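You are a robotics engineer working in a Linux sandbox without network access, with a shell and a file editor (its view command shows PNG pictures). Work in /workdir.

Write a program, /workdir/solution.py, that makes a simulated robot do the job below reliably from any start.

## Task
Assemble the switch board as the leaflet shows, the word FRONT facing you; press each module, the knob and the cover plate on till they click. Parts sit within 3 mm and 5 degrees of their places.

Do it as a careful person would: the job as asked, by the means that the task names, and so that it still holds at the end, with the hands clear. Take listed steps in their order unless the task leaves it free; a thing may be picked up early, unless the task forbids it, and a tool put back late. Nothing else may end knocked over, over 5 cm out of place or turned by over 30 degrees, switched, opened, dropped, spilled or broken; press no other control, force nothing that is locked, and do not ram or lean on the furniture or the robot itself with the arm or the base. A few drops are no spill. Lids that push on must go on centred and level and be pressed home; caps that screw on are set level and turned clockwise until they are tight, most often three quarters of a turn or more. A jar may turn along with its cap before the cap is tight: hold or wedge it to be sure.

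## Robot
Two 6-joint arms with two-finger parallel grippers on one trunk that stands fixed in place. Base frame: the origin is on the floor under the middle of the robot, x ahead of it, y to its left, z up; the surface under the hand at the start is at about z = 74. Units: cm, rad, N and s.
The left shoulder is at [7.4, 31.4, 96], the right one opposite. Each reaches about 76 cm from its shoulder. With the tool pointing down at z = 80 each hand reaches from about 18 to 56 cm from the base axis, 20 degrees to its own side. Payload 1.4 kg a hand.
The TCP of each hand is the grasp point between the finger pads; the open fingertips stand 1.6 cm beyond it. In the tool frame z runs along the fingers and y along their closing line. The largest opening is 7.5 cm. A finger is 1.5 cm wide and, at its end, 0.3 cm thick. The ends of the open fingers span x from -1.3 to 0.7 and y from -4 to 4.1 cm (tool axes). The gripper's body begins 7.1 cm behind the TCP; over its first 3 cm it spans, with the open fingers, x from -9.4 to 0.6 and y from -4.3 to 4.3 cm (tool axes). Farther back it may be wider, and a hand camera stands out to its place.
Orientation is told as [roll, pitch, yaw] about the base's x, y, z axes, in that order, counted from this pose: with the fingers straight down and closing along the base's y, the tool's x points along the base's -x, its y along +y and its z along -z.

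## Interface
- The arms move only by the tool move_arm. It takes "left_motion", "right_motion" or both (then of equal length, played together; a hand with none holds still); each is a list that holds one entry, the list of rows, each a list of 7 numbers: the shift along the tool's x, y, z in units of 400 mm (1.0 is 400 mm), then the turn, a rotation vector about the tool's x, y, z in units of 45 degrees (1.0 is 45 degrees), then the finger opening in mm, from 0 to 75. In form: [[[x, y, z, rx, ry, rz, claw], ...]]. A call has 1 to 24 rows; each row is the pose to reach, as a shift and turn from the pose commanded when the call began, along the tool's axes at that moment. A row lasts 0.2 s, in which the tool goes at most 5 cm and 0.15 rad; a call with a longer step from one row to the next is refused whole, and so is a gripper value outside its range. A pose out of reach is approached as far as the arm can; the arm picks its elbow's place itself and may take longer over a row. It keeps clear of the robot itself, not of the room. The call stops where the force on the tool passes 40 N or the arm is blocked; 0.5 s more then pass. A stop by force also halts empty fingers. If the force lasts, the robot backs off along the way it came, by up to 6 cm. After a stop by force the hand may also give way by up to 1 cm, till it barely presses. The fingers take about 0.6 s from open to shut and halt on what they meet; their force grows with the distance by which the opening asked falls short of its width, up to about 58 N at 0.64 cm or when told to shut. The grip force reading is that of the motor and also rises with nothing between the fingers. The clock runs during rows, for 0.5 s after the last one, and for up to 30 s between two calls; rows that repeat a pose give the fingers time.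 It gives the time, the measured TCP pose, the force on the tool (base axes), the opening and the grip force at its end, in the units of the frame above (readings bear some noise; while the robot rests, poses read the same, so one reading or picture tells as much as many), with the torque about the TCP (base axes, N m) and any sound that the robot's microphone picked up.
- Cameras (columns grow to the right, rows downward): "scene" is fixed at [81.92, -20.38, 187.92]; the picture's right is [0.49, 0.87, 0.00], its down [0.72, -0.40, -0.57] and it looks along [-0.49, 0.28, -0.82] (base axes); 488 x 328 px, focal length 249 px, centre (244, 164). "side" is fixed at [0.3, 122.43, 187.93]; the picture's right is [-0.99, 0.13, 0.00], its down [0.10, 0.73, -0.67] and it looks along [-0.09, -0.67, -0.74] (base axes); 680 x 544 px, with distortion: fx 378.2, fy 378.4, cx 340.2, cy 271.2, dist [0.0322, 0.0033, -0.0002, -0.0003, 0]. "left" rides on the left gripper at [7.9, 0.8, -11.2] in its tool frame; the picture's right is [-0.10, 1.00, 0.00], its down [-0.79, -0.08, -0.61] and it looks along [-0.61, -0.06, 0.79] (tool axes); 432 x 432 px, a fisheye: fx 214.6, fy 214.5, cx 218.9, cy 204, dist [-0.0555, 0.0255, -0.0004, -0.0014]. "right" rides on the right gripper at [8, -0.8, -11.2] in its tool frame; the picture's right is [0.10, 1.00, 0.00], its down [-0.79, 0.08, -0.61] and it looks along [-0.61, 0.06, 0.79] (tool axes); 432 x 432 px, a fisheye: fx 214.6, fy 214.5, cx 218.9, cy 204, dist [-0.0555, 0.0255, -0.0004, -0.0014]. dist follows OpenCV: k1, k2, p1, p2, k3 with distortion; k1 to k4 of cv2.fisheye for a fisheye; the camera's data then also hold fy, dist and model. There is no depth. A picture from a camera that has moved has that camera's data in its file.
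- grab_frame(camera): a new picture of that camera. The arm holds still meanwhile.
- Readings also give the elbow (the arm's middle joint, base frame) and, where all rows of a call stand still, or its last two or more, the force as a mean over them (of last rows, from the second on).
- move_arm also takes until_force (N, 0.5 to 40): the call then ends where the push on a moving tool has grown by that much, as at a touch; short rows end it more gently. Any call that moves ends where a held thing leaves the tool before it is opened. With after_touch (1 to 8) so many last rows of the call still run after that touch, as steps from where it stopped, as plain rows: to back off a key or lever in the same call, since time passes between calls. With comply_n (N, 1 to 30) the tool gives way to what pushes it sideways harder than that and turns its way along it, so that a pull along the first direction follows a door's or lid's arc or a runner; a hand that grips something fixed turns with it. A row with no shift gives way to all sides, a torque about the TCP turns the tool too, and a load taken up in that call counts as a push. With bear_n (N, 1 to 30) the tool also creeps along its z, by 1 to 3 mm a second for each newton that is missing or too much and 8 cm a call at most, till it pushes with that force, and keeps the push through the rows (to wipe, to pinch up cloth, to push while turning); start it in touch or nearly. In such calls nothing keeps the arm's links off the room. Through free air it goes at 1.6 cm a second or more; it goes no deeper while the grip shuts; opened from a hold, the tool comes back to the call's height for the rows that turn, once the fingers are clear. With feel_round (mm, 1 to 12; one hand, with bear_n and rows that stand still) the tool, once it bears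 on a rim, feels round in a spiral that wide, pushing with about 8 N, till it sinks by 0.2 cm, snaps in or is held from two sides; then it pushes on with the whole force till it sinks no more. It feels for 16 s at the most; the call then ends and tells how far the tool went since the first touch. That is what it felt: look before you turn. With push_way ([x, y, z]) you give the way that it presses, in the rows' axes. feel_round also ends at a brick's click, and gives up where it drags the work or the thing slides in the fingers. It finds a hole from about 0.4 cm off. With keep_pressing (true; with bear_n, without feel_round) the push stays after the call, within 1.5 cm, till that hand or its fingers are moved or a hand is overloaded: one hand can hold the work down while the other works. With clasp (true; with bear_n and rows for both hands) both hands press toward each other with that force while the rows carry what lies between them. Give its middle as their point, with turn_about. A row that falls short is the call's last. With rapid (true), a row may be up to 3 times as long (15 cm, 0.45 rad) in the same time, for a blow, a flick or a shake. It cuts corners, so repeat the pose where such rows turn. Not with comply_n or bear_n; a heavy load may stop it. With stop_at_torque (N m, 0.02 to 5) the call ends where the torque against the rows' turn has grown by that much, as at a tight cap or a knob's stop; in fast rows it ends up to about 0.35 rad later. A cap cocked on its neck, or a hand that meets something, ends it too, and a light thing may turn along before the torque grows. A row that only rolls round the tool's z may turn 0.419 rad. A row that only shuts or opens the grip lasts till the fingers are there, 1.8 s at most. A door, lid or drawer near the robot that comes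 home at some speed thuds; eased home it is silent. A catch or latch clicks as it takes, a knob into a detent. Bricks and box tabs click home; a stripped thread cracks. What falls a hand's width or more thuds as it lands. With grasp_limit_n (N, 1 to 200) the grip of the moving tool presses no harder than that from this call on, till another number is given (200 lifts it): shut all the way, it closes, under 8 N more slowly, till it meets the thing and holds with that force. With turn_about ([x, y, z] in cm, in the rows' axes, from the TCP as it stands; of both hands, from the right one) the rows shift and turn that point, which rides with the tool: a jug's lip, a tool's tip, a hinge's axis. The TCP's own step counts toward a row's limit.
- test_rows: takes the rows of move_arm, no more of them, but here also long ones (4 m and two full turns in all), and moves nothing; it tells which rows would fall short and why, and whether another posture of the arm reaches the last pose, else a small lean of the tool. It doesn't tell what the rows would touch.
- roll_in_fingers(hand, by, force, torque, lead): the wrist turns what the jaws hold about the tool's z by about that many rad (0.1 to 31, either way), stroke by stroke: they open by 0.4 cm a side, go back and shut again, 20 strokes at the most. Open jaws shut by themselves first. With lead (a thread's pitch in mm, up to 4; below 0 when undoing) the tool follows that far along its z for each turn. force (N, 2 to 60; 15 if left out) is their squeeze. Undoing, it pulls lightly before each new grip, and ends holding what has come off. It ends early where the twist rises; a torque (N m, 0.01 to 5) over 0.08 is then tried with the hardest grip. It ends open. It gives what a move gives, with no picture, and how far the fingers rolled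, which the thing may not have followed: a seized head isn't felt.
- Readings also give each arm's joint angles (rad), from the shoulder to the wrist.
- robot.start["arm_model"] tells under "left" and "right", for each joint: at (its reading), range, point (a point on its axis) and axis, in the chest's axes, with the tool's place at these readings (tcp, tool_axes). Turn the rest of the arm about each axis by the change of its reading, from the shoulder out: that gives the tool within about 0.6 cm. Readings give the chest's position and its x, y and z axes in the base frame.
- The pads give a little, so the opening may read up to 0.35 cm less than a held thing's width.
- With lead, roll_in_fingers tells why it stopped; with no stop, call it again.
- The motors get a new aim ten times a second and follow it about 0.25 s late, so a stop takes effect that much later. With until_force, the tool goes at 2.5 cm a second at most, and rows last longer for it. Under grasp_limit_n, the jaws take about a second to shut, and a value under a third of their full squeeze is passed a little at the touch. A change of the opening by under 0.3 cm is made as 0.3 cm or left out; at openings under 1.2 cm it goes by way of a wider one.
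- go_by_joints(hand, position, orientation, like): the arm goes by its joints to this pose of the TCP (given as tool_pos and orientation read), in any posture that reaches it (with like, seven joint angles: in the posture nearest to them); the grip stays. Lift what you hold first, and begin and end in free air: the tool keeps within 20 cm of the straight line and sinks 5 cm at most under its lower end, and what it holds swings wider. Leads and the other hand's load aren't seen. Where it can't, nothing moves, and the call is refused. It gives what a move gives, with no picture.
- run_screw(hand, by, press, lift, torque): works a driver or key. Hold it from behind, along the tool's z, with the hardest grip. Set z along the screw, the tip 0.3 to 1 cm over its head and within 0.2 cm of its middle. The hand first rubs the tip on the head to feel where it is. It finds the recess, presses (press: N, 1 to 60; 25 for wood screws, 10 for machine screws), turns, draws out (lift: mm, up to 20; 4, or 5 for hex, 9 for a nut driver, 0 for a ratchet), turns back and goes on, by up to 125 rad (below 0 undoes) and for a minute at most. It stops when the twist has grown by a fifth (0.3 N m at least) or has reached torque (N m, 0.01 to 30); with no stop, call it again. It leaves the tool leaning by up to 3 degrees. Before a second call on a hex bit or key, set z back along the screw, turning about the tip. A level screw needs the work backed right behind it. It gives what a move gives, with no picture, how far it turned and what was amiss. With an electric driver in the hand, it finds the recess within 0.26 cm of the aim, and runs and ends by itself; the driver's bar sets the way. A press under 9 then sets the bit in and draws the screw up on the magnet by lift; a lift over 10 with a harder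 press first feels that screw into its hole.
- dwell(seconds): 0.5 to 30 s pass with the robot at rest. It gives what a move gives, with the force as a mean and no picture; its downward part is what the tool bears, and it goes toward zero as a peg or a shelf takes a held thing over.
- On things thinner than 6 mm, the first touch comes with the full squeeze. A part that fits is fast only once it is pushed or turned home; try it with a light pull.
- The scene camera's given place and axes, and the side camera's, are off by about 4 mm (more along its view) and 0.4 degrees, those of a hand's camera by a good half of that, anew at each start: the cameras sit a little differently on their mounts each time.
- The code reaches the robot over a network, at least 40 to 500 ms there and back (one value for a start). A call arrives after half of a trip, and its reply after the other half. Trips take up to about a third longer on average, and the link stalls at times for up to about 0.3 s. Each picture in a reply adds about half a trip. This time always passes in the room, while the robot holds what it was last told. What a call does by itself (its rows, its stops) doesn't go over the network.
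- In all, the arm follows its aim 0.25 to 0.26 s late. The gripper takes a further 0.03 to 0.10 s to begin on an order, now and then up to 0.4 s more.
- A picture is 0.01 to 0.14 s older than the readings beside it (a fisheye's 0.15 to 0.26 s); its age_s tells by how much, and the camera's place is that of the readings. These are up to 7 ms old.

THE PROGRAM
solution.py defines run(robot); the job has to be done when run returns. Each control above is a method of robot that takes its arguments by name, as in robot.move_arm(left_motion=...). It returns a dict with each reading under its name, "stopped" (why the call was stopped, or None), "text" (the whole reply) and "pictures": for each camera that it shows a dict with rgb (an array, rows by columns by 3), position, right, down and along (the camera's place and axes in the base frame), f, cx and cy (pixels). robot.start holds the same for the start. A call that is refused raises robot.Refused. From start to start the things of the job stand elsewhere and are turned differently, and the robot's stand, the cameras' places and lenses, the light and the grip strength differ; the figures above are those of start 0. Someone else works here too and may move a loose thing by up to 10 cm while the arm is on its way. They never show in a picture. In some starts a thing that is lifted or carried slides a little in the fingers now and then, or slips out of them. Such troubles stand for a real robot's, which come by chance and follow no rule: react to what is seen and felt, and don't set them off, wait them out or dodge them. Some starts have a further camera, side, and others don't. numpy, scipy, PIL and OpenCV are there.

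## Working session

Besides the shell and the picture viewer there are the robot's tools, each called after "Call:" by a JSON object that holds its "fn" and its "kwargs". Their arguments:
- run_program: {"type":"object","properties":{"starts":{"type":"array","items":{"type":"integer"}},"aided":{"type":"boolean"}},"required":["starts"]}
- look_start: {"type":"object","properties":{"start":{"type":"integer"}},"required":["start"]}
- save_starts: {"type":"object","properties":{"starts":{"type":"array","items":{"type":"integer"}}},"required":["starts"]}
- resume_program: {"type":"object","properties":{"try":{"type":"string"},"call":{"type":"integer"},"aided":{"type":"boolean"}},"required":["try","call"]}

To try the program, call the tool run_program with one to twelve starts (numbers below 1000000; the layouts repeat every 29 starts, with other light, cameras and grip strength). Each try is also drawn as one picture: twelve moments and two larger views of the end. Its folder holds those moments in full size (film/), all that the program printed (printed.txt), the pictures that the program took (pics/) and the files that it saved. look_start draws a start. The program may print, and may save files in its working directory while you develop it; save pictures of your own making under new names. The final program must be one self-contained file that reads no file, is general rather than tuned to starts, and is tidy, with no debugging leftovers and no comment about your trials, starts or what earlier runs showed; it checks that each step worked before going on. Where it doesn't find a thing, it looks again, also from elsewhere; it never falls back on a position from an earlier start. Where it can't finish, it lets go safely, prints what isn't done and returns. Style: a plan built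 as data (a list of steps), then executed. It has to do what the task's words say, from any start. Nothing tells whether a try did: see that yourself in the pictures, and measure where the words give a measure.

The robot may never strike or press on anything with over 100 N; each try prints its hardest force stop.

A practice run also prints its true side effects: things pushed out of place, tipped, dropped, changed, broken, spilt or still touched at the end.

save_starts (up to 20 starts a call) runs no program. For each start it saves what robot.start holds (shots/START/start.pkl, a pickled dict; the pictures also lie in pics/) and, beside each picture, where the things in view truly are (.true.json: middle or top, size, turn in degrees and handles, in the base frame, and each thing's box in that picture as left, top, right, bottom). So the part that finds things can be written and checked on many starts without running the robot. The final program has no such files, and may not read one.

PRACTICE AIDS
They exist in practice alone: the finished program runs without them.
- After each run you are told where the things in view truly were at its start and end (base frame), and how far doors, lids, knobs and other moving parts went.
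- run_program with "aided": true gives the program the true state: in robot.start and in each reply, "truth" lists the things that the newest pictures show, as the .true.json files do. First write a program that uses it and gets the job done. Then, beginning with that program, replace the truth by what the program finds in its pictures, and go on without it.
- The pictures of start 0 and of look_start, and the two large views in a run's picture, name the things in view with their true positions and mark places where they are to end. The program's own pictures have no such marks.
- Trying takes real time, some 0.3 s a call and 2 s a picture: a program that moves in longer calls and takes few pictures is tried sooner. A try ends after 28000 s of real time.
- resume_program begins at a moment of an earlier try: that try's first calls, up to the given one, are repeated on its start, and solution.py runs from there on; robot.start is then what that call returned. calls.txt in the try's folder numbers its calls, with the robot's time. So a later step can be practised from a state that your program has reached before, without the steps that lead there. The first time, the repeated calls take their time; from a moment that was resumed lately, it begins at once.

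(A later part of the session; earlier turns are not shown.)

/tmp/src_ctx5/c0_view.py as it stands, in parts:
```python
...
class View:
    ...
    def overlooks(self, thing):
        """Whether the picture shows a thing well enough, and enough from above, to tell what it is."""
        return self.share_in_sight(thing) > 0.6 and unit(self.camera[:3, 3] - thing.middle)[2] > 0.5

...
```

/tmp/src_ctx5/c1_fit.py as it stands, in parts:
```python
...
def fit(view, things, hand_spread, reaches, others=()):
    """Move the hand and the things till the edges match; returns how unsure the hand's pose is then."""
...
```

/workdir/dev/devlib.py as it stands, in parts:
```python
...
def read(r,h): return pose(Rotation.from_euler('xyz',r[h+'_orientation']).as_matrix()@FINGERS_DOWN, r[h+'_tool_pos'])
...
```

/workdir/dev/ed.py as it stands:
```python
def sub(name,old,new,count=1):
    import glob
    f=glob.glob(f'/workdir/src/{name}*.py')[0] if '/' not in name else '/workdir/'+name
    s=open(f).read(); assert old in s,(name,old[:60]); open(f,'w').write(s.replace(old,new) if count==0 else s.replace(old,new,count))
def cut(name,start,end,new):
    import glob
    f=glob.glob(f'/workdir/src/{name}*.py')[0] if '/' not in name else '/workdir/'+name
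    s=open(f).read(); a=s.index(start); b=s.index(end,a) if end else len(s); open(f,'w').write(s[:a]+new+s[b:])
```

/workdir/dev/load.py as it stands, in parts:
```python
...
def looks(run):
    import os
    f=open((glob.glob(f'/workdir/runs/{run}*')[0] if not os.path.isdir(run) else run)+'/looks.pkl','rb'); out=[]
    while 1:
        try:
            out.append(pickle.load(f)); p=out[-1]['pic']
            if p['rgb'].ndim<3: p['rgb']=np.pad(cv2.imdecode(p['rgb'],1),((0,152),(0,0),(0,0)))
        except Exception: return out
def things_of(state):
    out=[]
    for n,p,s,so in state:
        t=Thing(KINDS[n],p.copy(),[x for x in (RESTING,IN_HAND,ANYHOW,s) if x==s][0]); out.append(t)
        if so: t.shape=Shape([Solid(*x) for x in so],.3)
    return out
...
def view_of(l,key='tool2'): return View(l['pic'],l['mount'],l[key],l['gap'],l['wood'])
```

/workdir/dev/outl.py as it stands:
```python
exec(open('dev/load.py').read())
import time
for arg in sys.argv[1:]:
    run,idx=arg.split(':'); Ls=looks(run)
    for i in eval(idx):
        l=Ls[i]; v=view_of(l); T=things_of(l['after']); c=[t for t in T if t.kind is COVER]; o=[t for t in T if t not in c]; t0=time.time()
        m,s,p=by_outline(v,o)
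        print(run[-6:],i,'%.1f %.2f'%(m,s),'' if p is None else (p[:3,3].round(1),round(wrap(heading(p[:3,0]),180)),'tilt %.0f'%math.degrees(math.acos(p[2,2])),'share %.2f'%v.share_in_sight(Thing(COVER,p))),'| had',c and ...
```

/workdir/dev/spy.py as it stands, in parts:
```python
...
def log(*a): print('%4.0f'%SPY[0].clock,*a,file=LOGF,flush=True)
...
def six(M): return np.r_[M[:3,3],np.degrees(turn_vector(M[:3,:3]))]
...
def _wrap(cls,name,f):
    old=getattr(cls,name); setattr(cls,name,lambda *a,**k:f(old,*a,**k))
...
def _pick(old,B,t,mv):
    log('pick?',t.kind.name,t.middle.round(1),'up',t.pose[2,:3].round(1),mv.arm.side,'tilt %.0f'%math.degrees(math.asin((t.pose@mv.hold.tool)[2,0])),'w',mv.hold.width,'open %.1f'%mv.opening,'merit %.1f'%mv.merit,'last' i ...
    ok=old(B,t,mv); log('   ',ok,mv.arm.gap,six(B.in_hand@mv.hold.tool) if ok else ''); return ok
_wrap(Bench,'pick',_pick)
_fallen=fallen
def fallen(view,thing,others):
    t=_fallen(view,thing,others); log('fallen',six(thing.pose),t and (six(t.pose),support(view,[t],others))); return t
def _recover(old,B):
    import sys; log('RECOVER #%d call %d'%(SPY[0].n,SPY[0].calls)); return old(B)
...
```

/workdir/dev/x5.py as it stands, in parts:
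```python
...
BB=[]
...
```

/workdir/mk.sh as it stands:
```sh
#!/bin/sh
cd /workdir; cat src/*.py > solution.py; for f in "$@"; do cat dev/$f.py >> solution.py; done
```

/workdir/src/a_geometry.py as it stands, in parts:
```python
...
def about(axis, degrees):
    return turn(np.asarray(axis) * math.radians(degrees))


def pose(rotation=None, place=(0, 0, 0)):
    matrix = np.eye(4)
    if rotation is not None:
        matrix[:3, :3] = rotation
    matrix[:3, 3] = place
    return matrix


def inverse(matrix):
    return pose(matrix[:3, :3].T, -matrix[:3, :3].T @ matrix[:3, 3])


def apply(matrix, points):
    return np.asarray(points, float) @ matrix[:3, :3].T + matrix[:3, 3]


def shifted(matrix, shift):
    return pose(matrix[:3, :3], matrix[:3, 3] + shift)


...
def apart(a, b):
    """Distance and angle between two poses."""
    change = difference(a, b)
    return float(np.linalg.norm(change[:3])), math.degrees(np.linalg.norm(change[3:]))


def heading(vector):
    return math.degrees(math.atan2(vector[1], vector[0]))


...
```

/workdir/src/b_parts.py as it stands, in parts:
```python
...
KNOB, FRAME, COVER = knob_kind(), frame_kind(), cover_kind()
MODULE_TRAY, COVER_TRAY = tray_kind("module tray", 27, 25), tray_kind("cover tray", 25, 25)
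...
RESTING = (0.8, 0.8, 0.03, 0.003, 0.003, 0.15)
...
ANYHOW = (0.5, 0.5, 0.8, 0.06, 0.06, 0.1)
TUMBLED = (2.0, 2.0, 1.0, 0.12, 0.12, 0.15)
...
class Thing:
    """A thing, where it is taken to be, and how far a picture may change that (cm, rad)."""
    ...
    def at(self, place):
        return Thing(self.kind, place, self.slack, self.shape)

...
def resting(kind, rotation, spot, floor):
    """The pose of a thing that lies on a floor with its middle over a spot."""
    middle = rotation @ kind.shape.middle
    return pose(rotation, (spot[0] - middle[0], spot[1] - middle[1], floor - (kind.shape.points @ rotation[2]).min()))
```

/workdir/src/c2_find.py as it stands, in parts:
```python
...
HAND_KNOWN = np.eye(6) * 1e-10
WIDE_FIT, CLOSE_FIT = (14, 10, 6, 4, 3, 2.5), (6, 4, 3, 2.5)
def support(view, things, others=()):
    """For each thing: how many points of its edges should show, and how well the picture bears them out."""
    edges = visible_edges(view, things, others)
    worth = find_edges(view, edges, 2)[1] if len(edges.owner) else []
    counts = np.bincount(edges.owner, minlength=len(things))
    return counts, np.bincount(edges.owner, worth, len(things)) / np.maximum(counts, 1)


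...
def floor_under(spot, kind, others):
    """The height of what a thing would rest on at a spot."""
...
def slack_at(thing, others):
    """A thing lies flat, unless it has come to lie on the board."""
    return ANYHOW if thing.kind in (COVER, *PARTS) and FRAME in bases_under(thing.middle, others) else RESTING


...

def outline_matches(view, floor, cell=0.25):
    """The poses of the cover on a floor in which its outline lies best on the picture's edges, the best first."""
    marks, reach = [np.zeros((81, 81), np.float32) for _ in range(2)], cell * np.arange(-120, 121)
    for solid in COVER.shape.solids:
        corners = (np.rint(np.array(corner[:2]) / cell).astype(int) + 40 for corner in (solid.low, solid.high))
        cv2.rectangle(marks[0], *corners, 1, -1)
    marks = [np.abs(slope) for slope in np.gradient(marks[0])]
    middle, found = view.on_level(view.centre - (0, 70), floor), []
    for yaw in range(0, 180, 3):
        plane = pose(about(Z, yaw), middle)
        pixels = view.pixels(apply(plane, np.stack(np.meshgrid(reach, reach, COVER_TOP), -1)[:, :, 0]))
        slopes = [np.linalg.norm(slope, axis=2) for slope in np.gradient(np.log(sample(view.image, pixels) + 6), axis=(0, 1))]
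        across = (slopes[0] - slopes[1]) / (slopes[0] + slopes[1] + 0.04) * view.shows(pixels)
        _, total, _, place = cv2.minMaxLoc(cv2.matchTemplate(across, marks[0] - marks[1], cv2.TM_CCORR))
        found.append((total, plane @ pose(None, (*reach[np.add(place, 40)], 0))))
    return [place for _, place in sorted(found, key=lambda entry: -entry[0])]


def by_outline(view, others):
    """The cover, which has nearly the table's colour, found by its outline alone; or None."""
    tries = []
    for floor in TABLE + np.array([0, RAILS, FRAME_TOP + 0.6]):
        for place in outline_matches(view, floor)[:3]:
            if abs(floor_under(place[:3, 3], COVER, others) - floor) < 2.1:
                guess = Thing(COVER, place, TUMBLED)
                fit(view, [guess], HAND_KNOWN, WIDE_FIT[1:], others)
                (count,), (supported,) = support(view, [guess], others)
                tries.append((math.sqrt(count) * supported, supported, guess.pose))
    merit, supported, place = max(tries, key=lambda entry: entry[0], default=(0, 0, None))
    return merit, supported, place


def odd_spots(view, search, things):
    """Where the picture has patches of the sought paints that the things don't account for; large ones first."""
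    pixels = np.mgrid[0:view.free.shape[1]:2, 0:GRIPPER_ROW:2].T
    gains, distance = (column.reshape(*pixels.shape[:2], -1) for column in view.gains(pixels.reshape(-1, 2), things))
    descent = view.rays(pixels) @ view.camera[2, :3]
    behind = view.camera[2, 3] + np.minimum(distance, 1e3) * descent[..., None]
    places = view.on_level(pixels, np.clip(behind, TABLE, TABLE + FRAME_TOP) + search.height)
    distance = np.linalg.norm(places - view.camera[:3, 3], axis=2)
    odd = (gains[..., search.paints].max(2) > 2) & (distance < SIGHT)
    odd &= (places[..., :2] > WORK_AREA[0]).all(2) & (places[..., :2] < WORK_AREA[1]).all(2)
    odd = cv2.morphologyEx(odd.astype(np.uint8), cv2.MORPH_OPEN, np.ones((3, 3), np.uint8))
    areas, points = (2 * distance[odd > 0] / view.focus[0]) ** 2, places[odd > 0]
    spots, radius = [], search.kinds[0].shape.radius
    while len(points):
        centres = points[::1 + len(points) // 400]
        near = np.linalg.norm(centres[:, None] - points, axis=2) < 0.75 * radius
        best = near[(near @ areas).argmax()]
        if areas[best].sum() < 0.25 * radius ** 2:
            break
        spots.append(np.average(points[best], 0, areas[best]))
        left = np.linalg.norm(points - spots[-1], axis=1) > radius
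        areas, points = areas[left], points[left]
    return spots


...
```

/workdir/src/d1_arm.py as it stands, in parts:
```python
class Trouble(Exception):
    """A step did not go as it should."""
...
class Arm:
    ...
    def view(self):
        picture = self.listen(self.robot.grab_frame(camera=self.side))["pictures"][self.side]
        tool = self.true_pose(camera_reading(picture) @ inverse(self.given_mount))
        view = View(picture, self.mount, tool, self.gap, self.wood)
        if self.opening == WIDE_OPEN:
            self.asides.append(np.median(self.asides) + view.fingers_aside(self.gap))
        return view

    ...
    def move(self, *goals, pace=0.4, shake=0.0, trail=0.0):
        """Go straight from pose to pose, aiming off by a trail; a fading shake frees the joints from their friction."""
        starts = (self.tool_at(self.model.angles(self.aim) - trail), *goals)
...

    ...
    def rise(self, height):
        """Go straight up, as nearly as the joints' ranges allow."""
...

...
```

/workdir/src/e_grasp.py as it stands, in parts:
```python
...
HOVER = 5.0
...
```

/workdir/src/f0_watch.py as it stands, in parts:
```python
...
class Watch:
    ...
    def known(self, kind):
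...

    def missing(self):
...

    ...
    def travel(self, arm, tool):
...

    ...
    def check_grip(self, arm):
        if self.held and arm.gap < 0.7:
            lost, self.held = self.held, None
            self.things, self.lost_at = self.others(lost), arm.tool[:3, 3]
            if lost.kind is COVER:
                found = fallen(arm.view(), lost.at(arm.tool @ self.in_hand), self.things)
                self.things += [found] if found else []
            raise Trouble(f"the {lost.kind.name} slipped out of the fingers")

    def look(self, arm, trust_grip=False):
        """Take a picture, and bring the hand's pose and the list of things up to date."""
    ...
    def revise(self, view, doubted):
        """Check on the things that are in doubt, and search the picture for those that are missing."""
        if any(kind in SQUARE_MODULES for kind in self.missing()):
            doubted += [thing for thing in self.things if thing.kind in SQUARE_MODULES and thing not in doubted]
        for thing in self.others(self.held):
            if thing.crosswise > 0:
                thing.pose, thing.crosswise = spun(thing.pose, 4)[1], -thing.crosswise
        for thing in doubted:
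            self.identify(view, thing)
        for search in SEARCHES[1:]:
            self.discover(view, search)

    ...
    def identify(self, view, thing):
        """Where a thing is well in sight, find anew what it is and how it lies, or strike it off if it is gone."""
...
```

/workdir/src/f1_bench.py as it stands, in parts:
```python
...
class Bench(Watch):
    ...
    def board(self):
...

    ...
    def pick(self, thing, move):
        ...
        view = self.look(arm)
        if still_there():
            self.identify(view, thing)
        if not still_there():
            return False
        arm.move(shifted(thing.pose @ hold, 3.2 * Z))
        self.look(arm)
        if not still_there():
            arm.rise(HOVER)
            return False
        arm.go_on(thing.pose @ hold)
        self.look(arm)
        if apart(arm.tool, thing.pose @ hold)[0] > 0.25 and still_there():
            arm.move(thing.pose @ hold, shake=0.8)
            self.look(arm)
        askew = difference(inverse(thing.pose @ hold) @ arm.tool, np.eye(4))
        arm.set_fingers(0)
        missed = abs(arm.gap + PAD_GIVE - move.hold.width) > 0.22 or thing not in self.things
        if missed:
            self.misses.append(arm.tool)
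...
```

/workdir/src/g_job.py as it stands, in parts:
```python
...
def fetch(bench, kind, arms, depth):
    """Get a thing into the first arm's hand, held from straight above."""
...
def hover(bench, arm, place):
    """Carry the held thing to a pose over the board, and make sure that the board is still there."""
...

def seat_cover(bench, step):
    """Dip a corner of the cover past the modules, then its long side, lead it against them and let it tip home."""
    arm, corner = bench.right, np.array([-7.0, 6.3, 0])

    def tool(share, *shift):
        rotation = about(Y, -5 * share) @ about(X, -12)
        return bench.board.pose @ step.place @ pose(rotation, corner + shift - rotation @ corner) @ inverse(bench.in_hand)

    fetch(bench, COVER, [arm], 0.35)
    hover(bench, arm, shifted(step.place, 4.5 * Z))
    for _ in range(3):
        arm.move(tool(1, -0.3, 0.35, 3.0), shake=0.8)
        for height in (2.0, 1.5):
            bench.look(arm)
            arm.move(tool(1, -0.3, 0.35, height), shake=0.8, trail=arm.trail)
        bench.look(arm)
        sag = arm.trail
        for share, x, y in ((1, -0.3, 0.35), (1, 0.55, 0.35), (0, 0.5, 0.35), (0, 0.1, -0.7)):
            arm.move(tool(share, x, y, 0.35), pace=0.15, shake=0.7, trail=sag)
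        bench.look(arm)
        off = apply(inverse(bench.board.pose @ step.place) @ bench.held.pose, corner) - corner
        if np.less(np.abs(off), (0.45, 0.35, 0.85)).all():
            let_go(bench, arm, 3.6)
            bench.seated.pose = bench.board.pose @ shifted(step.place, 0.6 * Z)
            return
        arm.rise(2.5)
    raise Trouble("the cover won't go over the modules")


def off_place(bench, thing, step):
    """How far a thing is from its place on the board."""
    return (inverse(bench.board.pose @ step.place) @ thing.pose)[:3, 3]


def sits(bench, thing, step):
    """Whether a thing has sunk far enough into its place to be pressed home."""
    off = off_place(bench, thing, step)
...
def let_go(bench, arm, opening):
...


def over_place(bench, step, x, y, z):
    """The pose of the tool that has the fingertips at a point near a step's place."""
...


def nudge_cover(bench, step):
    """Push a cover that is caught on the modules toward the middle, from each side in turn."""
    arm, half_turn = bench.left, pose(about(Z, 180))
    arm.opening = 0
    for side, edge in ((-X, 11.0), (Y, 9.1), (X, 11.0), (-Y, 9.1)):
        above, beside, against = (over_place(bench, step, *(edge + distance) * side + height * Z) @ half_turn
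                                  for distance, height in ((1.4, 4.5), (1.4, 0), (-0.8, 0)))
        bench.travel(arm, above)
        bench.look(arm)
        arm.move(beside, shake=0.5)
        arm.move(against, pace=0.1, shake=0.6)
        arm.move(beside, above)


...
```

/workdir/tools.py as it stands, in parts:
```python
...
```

```bash
cd /workdir && python3 - <<'E'
exec(open('/workdir/dev/ed.py').read())
cut('c2_find','def outline_matches(','    middle, found','''def outline_matches(view, floor, cell=0.25):
    """The poses of the cover on a floor in which its outline lies best on the picture's edges, the best first."""
    plate, reach = np.zeros((81, 81), np.float32), cell * np.arange(-120, 121)
    for solid in COVER.shape.solids:
        cv2.rectangle(plate, *(np.rint(np.array([solid.low, solid.high])[:, :2] / cell).astype(int) + 40), 1, -1)
    marks = np.subtract(*np.abs(np.gradient(plate)))
''')
sub('c2_find','marks[0] - marks[1]','marks')
cut('c2_find','''            if abs(floor_under(place[:3, 3], COVER''','def odd_spots','''            guess = Thing(COVER, place, TUMBLED)
            fit(view, [guess], HAND_KNOWN, WIDE_FIT[1:], others)
            (count,), (supported,) = support(view, [guess], others)
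            tries.append((math.sqrt(count) * supported * view.overlooks(guess), guess))
    merit, best = max(tries, key=lambda entry: entry[0])
    if merit < 5.8:
        return None
    flat = resting(COVER, about(Z, heading(best.pose[:3, 0])), best.middle, floor_under(best.middle, COVER, others))
    lies_flat = np.less(apart(flat, best.pose), (0.6, 4)).all()
    return Thing(COVER, flat, slack_at(best, others)) if lies_flat else Thing(COVER, best.pose, ANYHOW)


''')
sub('f0_watch','''            if lost.kind is COVER:
                found = fallen(arm.view(), lost.at(arm.tool @ self.in_hand), self.things)
                self.things += [found] if found else []
''','')
sub('f0_watch','''        for thing in doubted:
            self.identify(view, thing)
''','''        if COVER in self.missing() and self.known(COVER_TRAY) and (cover := by_outline(view, self.things)):
            self.things.append(cover)
        for thing in doubted:
            self.identify(view, thing)
''')
sub('f1_bench','''            arm.rise(HOVER)
        if self.held:
            level''','''            arm.rise(HOVER)
            self.look(arm)
        if self.held:
            level''')
cut('dev/spy.py','_fallen=fallen','def _recover','''_bo=by_outline
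def by_outline(view,others):
    t=_bo(view,others); log('   outline',t and (six(t.pose),support(view,[t],others))); return t
def _sf(old,arm,o):
    r=old(arm,o); GAPS.append(arm.gap); return r
GAPS=[]; _wrap(Arm,'set_fingers',_sf)
''')
sub('dev/spy.py',"log('   ',ok,mv.arm.gap,","log('   ',ok,mv.arm.gap if ok else GAPS[-2:],")
open('/workdir/dev/outl.py','w').write('''exec(open('dev/load.py').read())
for arg in sys.argv[1:]:
    run,idx=arg.split(':'); Ls=looks(run)
    for i in eval(idx):
        if i>=len(Ls): break
        l=Ls[i]; v=view_of(l); T=things_of(l['after']); c=[t for t in T if t.kind is COVER]; o=[t for t in T if t not in c]
        t=by_outline(v,o)
        if t: print(run[-6:],i,six(t.pose).round(1),t.slack is RESTING,'%.2f'%support(v,[t],o)[1][0],'| had',c and c[0].pose[:3,3].round(1))
''')
E
(python3 dev/outl.py '031:[5,6,16,17,22,23]' '033_start210:[225,226]' '030:range(5,12)' '038:[6,7,*range(29,39)]' & python3 dev/outl.py '035_start242:range(0,180,3)' & python3 dev/outl.py '035_start217:range(0,220,3)' & python3 dev/outl.py '035_start203:range(0,200,3)'; wait) 2>&1 | cut -c1-150
```

```text
031 5 [32.4  7.6 79.9 -6.7  5.2 89.4] False 0.56 | had [32.4  7.6 79.9]
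031 6 [32.4  7.7 79.7 -6.9  3.6 89.6] False 0.51 | had [32.4  7.6 79.9]
031 22 [ 39.2 -12.6  74.    0.    0.   94.4] True 0.44 | had [ 39.1 -12.7  74.2]
031 23 [ 39.2 -12.7  74.    0.    0.   95.9] True 0.40 | had [ 39.1 -12.6  74.2]
art210 225 [31.6  1.8 79.   0.   0.  90.3] False 0.59 | had [31.7  1.8 79.2]
art210 226 [31.6  1.8 79.   0.   0.  90.5] False 0.57 | had [31.6  1.9 79.2]
030 5 [32.3  7.7 79.9 -5.9  4.8 86.5] False 0.44 | had []
030 9 [32.2 12.1 79.2 -1.6 -2.  86.3] False 0.31 | had []
038 7 [ 33.7 -27.8  74.    0.    0.    0.6] True 0.31 | had [ 33.7 -27.8  74. ]
038 29 [ 33.7 -26.2  74.    0.    0.    0.5] True 0.34 | had []
038 30 [ 33.7 -26.2  74.    0.    0.   -0.2] True 0.44 | had []
038 33 [  34.5  -24.2   76.3    0.1    5.4 -179.4] False 0.49 | had []
art242 9 [ 53.3 -30.9  76.2   0.    0.   95.5] True 0.47 | had [ 53.2 -30.9  76.2]
art203 87 [30.7 12.8 76.9 -0.9  1.4  0. ] False 0.46 | had [ 52.9 -20.7  76.2]
```

```bash
cd /workdir && python3 - <<'E'
exec(open('/workdir/dev/ed.py').read())
sub('c2_find','''            tries.append((math.sqrt(count) * supported * view.overlooks(guess), guess))
''','''            borne = abs(guess.pose[2, 3] - floor_under(guess.middle, COVER, others) - 0.4) < 1.3
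            tries.append((math.sqrt(count) * supported * view.overlooks(guess) * (1 if borne else 0.7), guess))
''')
cut('g_job','def seat_cover','def off_place','''def seat_cover(bench, step):
    """Dip a corner of the cover past the modules, then its long side, lead it against them and let it tip home."""
    arm, corner = bench.right, np.array([-6.87, 6.22, 0])

    def tool(share, *shift):
        rotation = about(Y, -5 * share) @ about(X, -12)
        return bench.board.pose @ step.place @ pose(rotation, corner + shift - rotation @ corner) @ inverse(bench.in_hand)

    fetch(bench, COVER, [arm], 0.35)
    hover(bench, arm, shifted(step.place, 4.5 * Z))
    for _ in range(3):
        arm.move(tool(1, -0.5, 0.4, 3.0), shake=0.8)
        for height in (2.0, 1.5):
            bench.look(arm)
            arm.move(tool(1, -0.5, 0.4, height), shake=0.8, trail=arm.trail)
        bench.look(arm)
        sag = arm.trail
        for share, x, y in ((1, -0.5, 0.4), (1, 0.25, 0.4), (0, 0.1, 0.4), (0, -0.1, -0.7)):
            arm.move(tool(share, x, y, 0.35), pace=0.15, shake=0.7, trail=sag)
        for _ in range(4):
            bench.look(arm)
            place = inverse(bench.board.pose @ step.place) @ bench.held.pose
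            off, aside = apply(place, corner) - corner, apply(place, -4 * Y)[0]
            if not np.less(np.abs(off), (0.4, 0.35, 0.9)).all() or abs(aside) < 0.06:
                break
            x -= 1.3 * aside
            arm.move(tool(0, x, y, 0.35), pace=0.15, shake=0.7, trail=sag)
        if np.less(np.abs(off), (0.4, 0.35, 0.9)).all():
            let_go(bench, arm, 3.7)
            bench.seated.pose = bench.board.pose @ shifted(step.place, 0.6 * Z)
            return
        arm.rise(2.5)
    raise Trouble("the cover won't go over the modules")


''')
cut('g_job','    for side, edge in ((-X','        bench.travel(arm, above)','''    for side, edge in ((X, 10.9), (-X, 10.1), (-Y, 9.1), (Y, 9.1), (X, 10.9), (-X, 10.1)):
        above, beside, against = (over_place(bench, step, *(edge + distance) * side + height * Z) @ half_turn
                                  for distance, height in ((1.6, 4.5), (1.6, 0), (-1.2, 0)))
''')
E
python3 dev/outl.py '030:range(5,12)' '038:[33]' '035_start203:[87]' 2>&1 | cut -c1-150; tail -3 runs/039*/calls.txt; cat > dev/x6.py <<'E'

def carry_out(B,s):
    BB.append(B); B.seated=B.known(COVER)[0]; B.vain_presses=1
    try: s.skill(B,s)
    except Trouble as t: return t
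E
echo "039_start241 20 12-12 0:0:-9" > dev/which; ./mk.sh spy resume x3 x5 x6
```

```text
038 33 [ 34.1 -25.   75.6   1.7  -4.    5.3] False 0.50 | had []
684 1269.8 s go_by_joints
685 1275.3 s move_arm
686 1277.2 s move_arm
```

```bash
cd /workdir && cat mk.sh && cat dev/which && wc -l src/*.py && grep grab_frame runs/039*/calls.txt | tail -3; ls runs | tail
```

```text
#!/bin/sh
cd /workdir; cat src/*.py > solution.py; for f in "$@"; do cat dev/$f.py >> solution.py; done
039_start241 20 12-12 0:0:-9
  105 src/a_geometry.py
  177 src/b_parts.py
  163 src/c0_view.py
   89 src/c1_fit.py
  227 src/c2_find.py
   62 src/d0_kinematics.py
  173 src/d1_arm.py
  161 src/e_grasp.py
  157 src/f0_watch.py
  171 src/f1_bench.py
  246 src/g_job.py
 1731 total
667 1242.3 s grab_frame
668 1242.7 s grab_frame
683 1268.6 s grab_frame
035_start217
035_start218
035_start219
035_start241
035_start242
035_start244
036_start216
037_start219
038_start241
039_start241
```

```bash
cd /workdir && cat src/g_job.py
```

```text
# ---------------------------------------------------------------- the job

Step = namedtuple("Step", "skill kind place")
Fitting = namedtuple("Fitting", "seat side proud top press_opening")
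PRESS_FORCES = (10, 17, 22, 26, 30, 34, 38, 42, 46)
FRONT_FACING = -90
ATTEMPTS, MISFIT = 6, 0.04


def on_frame(x, y, height):
    return pose(None, (x, y, FRAME_TOP + height))


def set_frame(bench, step, tolerance=(2.0, 3.0)):
    """Bring the frame within easy reach of both hands, the word FRONT toward the robot."""
    frame = bench.find(FRAME)[0]
    goals = [pose(about(Z, FRONT_FACING), (min(bench.near_edge(y) - 8.8, 32), y, TABLE)) for y in (7, 5, 9, 3, 11)]
    goal = max(goals, key=lambda goal: (keeps_clear(frame.at(goal), bench.others(frame)), goal[0, 3] > 29))
    for _ in range(3):
        if np.less(apart(bench.find(FRAME)[0].pose, goal), tolerance).all():
            return
        bench.take(FRAME, [bench.left, bench.right], goal=goal)
    raise Trouble("the frame won't stay in its place")


def fetch(bench, kind, arms, depth):
    """Get a thing into the first arm's hand, held from straight above."""
    holds = last_holds(kind, depth)
    bench.take(kind, arms, last_holds=holds)
    nearest = min(holds, key=lambda hold: apart(hold.tool, inverse(bench.in_hand))[1])
    spin = nearest.tool @ inverse(holds[0].tool)
    bench.in_hand, bench.origin = bench.in_hand @ spin, bench.origin @ spin


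def hover(bench, arm, place):
    """Carry the held thing to a pose over the board, and make sure that the board is still there."""
    for _ in range(3):
        planned = bench.find(FRAME)[0].pose
        bench.travel(arm, planned @ place @ inverse(bench.in_hand))
        view = bench.look(arm)
        if bench.known(FRAME) and support(view, [bench.board], bench.others(bench.board))[1][0] < 0.62:
            bench.identify(view, bench.board)
        if bench.known(FRAME) and np.less(apart(bench.board.pose, planned), (1.5, 6)).all():
            return
    raise Trouble("the frame keeps moving")


def seat_module(bench, step):
    """Set one corner of a module into its slot, lead it against the walls and stand it up."""
    arm, inward = bench.left, -np.sign(step.place[1, 3])
    corner = np.array(step.kind.shape.solids[0].high) * (1, inward, 0)

    def leaning(share, x, y, z):
        rotation = about(Y, (7 if step.kind in SQUARE_MODULES else 12) * share) @ about(X, -6 * inward * share)
        return step.place @ pose(rotation, corner + (0.075 + x, inward * (0.06 + y), BODY + z) - rotation @ corner)

    def tool(*where):
        return bench.board.pose @ leaning(*where) @ inverse(bench.in_hand)

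    fetch(bench, step.kind, [arm, bench.right], 0.8)
    hover(bench, arm, leaning(1, -0.2, -0.4, 2.2))
    for push in (0.35, 0.5, 0.65):
        arm.move(tool(1, -0.2, -0.4, 0.9))
        bench.look(arm, trust_grip=True)
        arm.go_on(tool(1, -0.2, -0.4, 0.25))
        bench.look(arm, trust_grip=True)
        arm.go_on(tool(1, -0.2, -0.4, -0.4), tool(1, push, push, -0.6), tool(0, push, push, -0.9), tool(0, -0.075, -0.06, -1.3),
                  pace=0.12)
        bench.look(arm, trust_grip=True)
        if sits(bench, bench.held, step):
            return let_go(bench, arm, 5.7)
        arm.rise(2.5)
        bench.look(arm)
    bench.held.suspect(MISFIT)
    raise Trouble(f"the {step.kind.name} won't go into its slot")


def seat_knob(bench, step):
    """Lower the knob over the regulator's shaft with a slight shake."""
    arm = bench.left

    def tool(x, y, z):
        return bench.board.pose @ shifted(step.place, (x, y, SHAFT + z)) @ inverse(bench.in_hand)

    fetch(bench, KNOB, [arm, bench.right], 0.3)
    hover(bench, arm, shifted(step.place, (SHAFT + 2) * Z))
    for x, y in ((0, 0), (0.2, 0), (-0.2, 0), (0, 0.2), (0, -0.2)):
        for _ in range(2):
            arm.move(tool(x, y, 0.4), shake=0.8)
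            bench.look(arm, trust_grip=True)
        arm.move(tool(x, y, -0.8), pace=0.1, shake=0.6)
        bench.look(arm, trust_grip=True)
        if sits(bench, bench.held, step):
            return let_go(bench, arm, 4.2)
        arm.rise(1.5)
    raise Trouble("the knob won't go onto its shaft")


def seat_cover(bench, step):
    """Dip a corner of the cover past the modules, then its long side, lead it against them and let it tip home."""
    arm, corner = bench.right, np.array([-6.87, 6.22, 0])

    def tool(share, *shift):
        rotation = about(Y, -5 * share) @ about(X, -12)
        return bench.board.pose @ step.place @ pose(rotation, corner + shift - rotation @ corner) @ inverse(bench.in_hand)

    fetch(bench, COVER, [arm], 0.35)
    hover(bench, arm, shifted(step.place, 4.5 * Z))
    for _ in range(3):
        arm.move(tool(1, -0.5, 0.4, 3.0), shake=0.8)
        for height in (2.0, 1.5):
            bench.look(arm)
            arm.move(tool(1, -0.5, 0.4, height), shake=0.8, trail=arm.trail)
        bench.look(arm)
        sag = arm.trail
        for share, x, y in ((1, -0.5, 0.4), (1, 0.25, 0.4), (0, 0.1, 0.4), (0, -0.1, -0.7)):
            arm.move(tool(share, x, y, 0.35), pace=0.15, shake=0.7, trail=sag)
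        for _ in range(4):
            bench.look(arm)
            place = inverse(bench.board.pose @ step.place) @ bench.held.pose
            off, aside = apply(place, corner) - corner, apply(place, -4 * Y)[0]
            if not np.less(np.abs(off), (0.4, 0.35, 0.9)).all() or abs(aside) < 0.06:
                break
            x -= 1.3 * aside
            arm.move(tool(0, x, y, 0.35), pace=0.15, shake=0.7, trail=sag)
        if np.less(np.abs(off), (0.4, 0.35, 0.9)).all():
            let_go(bench, arm, 3.7)
            bench.seated.pose = bench.board.pose @ shifted(step.place, 0.6 * Z)
            return
        arm.rise(2.5)
    raise Trouble("the cover won't go over the modules")


def off_place(bench, thing, step):
    """How far a thing is from its place on the board."""
    return (inverse(bench.board.pose @ step.place) @ thing.pose)[:3, 3]


def sits(bench, thing, step):
    """Whether a thing has sunk far enough into its place to be pressed home."""
    off = off_place(bench, thing, step)
    askew = min(apart(place, bench.board.pose @ step.place)[1] for place in spun(thing.pose, thing.kind.symmetry))
    return askew < 12 and np.abs(off[:2]).max() < 0.5 and off[2] < FITTINGS.get(step.kind, MODULE_FITTING).proud


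def let_go(bench, arm, opening):
    bench.seated = bench.held
    bench.release(arm, opening)
    arm.rise(2.6)


def over_place(bench, step, x, y, z):
    """The pose of the tool that has the fingertips at a point near a step's place."""
    return bench.board.pose @ step.place @ pose(FINGERS_DOWN, (x, y, FINGERTIP + z))


def nudge_cover(bench, step):
    """Push a cover that is caught on the modules toward the middle, from each side in turn."""
    arm, half_turn = bench.left, pose(about(Z, 180))
    arm.opening = 0
    for side, edge in ((X, 10.9), (-X, 10.1), (-Y, 9.1), (Y, 9.1), (X, 10.9), (-X, 10.1)):
        above, beside, against = (over_place(bench, step, *(edge + distance) * side + height * Z) @ half_turn
                                  for distance, height in ((1.6, 4.5), (1.6, 0), (-1.2, 0)))
        bench.travel(arm, above)
        bench.look(arm)
        arm.move(beside, shake=0.5)
        arm.move(against, pace=0.1, shake=0.6)
        arm.move(beside, above)


def fit_on(bench, step):
    """Seat a thing on the board and press it on till it clicks; if it won't, see to it and try again."""
    fitting = FITTINGS.get(step.kind, MODULE_FITTING)
    arm, top = getattr(bench, fitting.side), fitting.top
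    if not bench.clicked():
        with contextlib.suppress(Trouble):
            set_frame(bench, step, tolerance=(5.0, 7.0))
        bench.seated = next((thing for thing in bench.find(step.kind) if sits(bench, thing, step)), None)
        if bench.seated is None or bench.vain_presses > 1:
            bench.vain_presses = 0
            fitting.seat(bench, step)
        else:
            if step.kind is COVER and bench.vain_presses:
                nudge_cover(bench, step)
            bench.travel(arm, over_place(bench, step, 0, 0, top + 4))
            bench.look(arm)
    if not bench.clicked():
        arm.set_fingers(fitting.press_opening)
        arm.move(over_place(bench, step, 0, 0, top + off_place(bench, bench.seated, step)[2] + 0.5), shake=0.5)
        arm.press(over_place(bench, step, 0, 0, top), PRESS_FORCES)
        arm.rise(4)
    if not bench.clicked():
        bench.vain_presses += 1
        bench.seated.suspect(MISFIT)
        bench.look(arm)
        raise Trouble(f"the {step.kind.name} did not click")
    bench.mount(bench.seated, step.place)
    bench.look(arm)


MODULE_FITTING = Fitting(seat_module, "left", BODY - 0.35, HEAD_TOP, 1.6)
FITTINGS = {KNOB: Fitting(seat_knob, "left", SHAFT - 0.3, KNOB_TOP, 1.0), COVER: Fitting(seat_cover, "right", 1.5, COVER_TOP, 1.0)}


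def module(kind, slot):
    column, row, _ = SLOTS[slot]
    return Step(fit_on, kind, on_frame(column * PITCH, row, -BODY))


PLAN = [
    Step(set_frame, FRAME, None),
    module(WHITE_SWITCH, 0), module(WHITE_SWITCH, 1), module(BLANK, 2), module(WHITE_SWITCH, 3),
    module(REGULATOR, 4),
    module(PILOT_LIGHT, 5), module(RED_SWITCH, 6),
    module(OUTLET, 7),
    module(WHITE_SWITCH, 8), module(BLANK, 9),
    Step(fit_on, KNOB, on_frame(2 * PITCH, BACK_ROW, HEAD_TOP - BODY + 0.1)),
    Step(fit_on, COVER, on_frame(0, 0, 0) @ pose(about(Z, 180))),
]


def carry_out(bench, step):
    """Try a step a few times; returns what went wrong last, or None."""
    for _ in range(ATTEMPTS):
        try:
            return step.skill(bench, step)
        except Trouble as trouble:
            problem = trouble
        with contextlib.suppress(Trouble):
            bench.recover()
    return problem


def run(robot):
    bench = Bench(robot, [step.kind for step in PLAN])
    with contextlib.suppress(Trouble):
        bench.survey(FIRST_LOOKOUTS)
    for number, step in enumerate(PLAN):
        if problem := carry_out(bench, step):
            print(f"Stopped, as {problem}. Not done:", ", ".join(left.kind.name for left in PLAN[number:]))
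            break
    else:
        print("The switch board is assembled.")
    with contextlib.suppress(Trouble):
        bench.park(bench.busy or bench.left)
```

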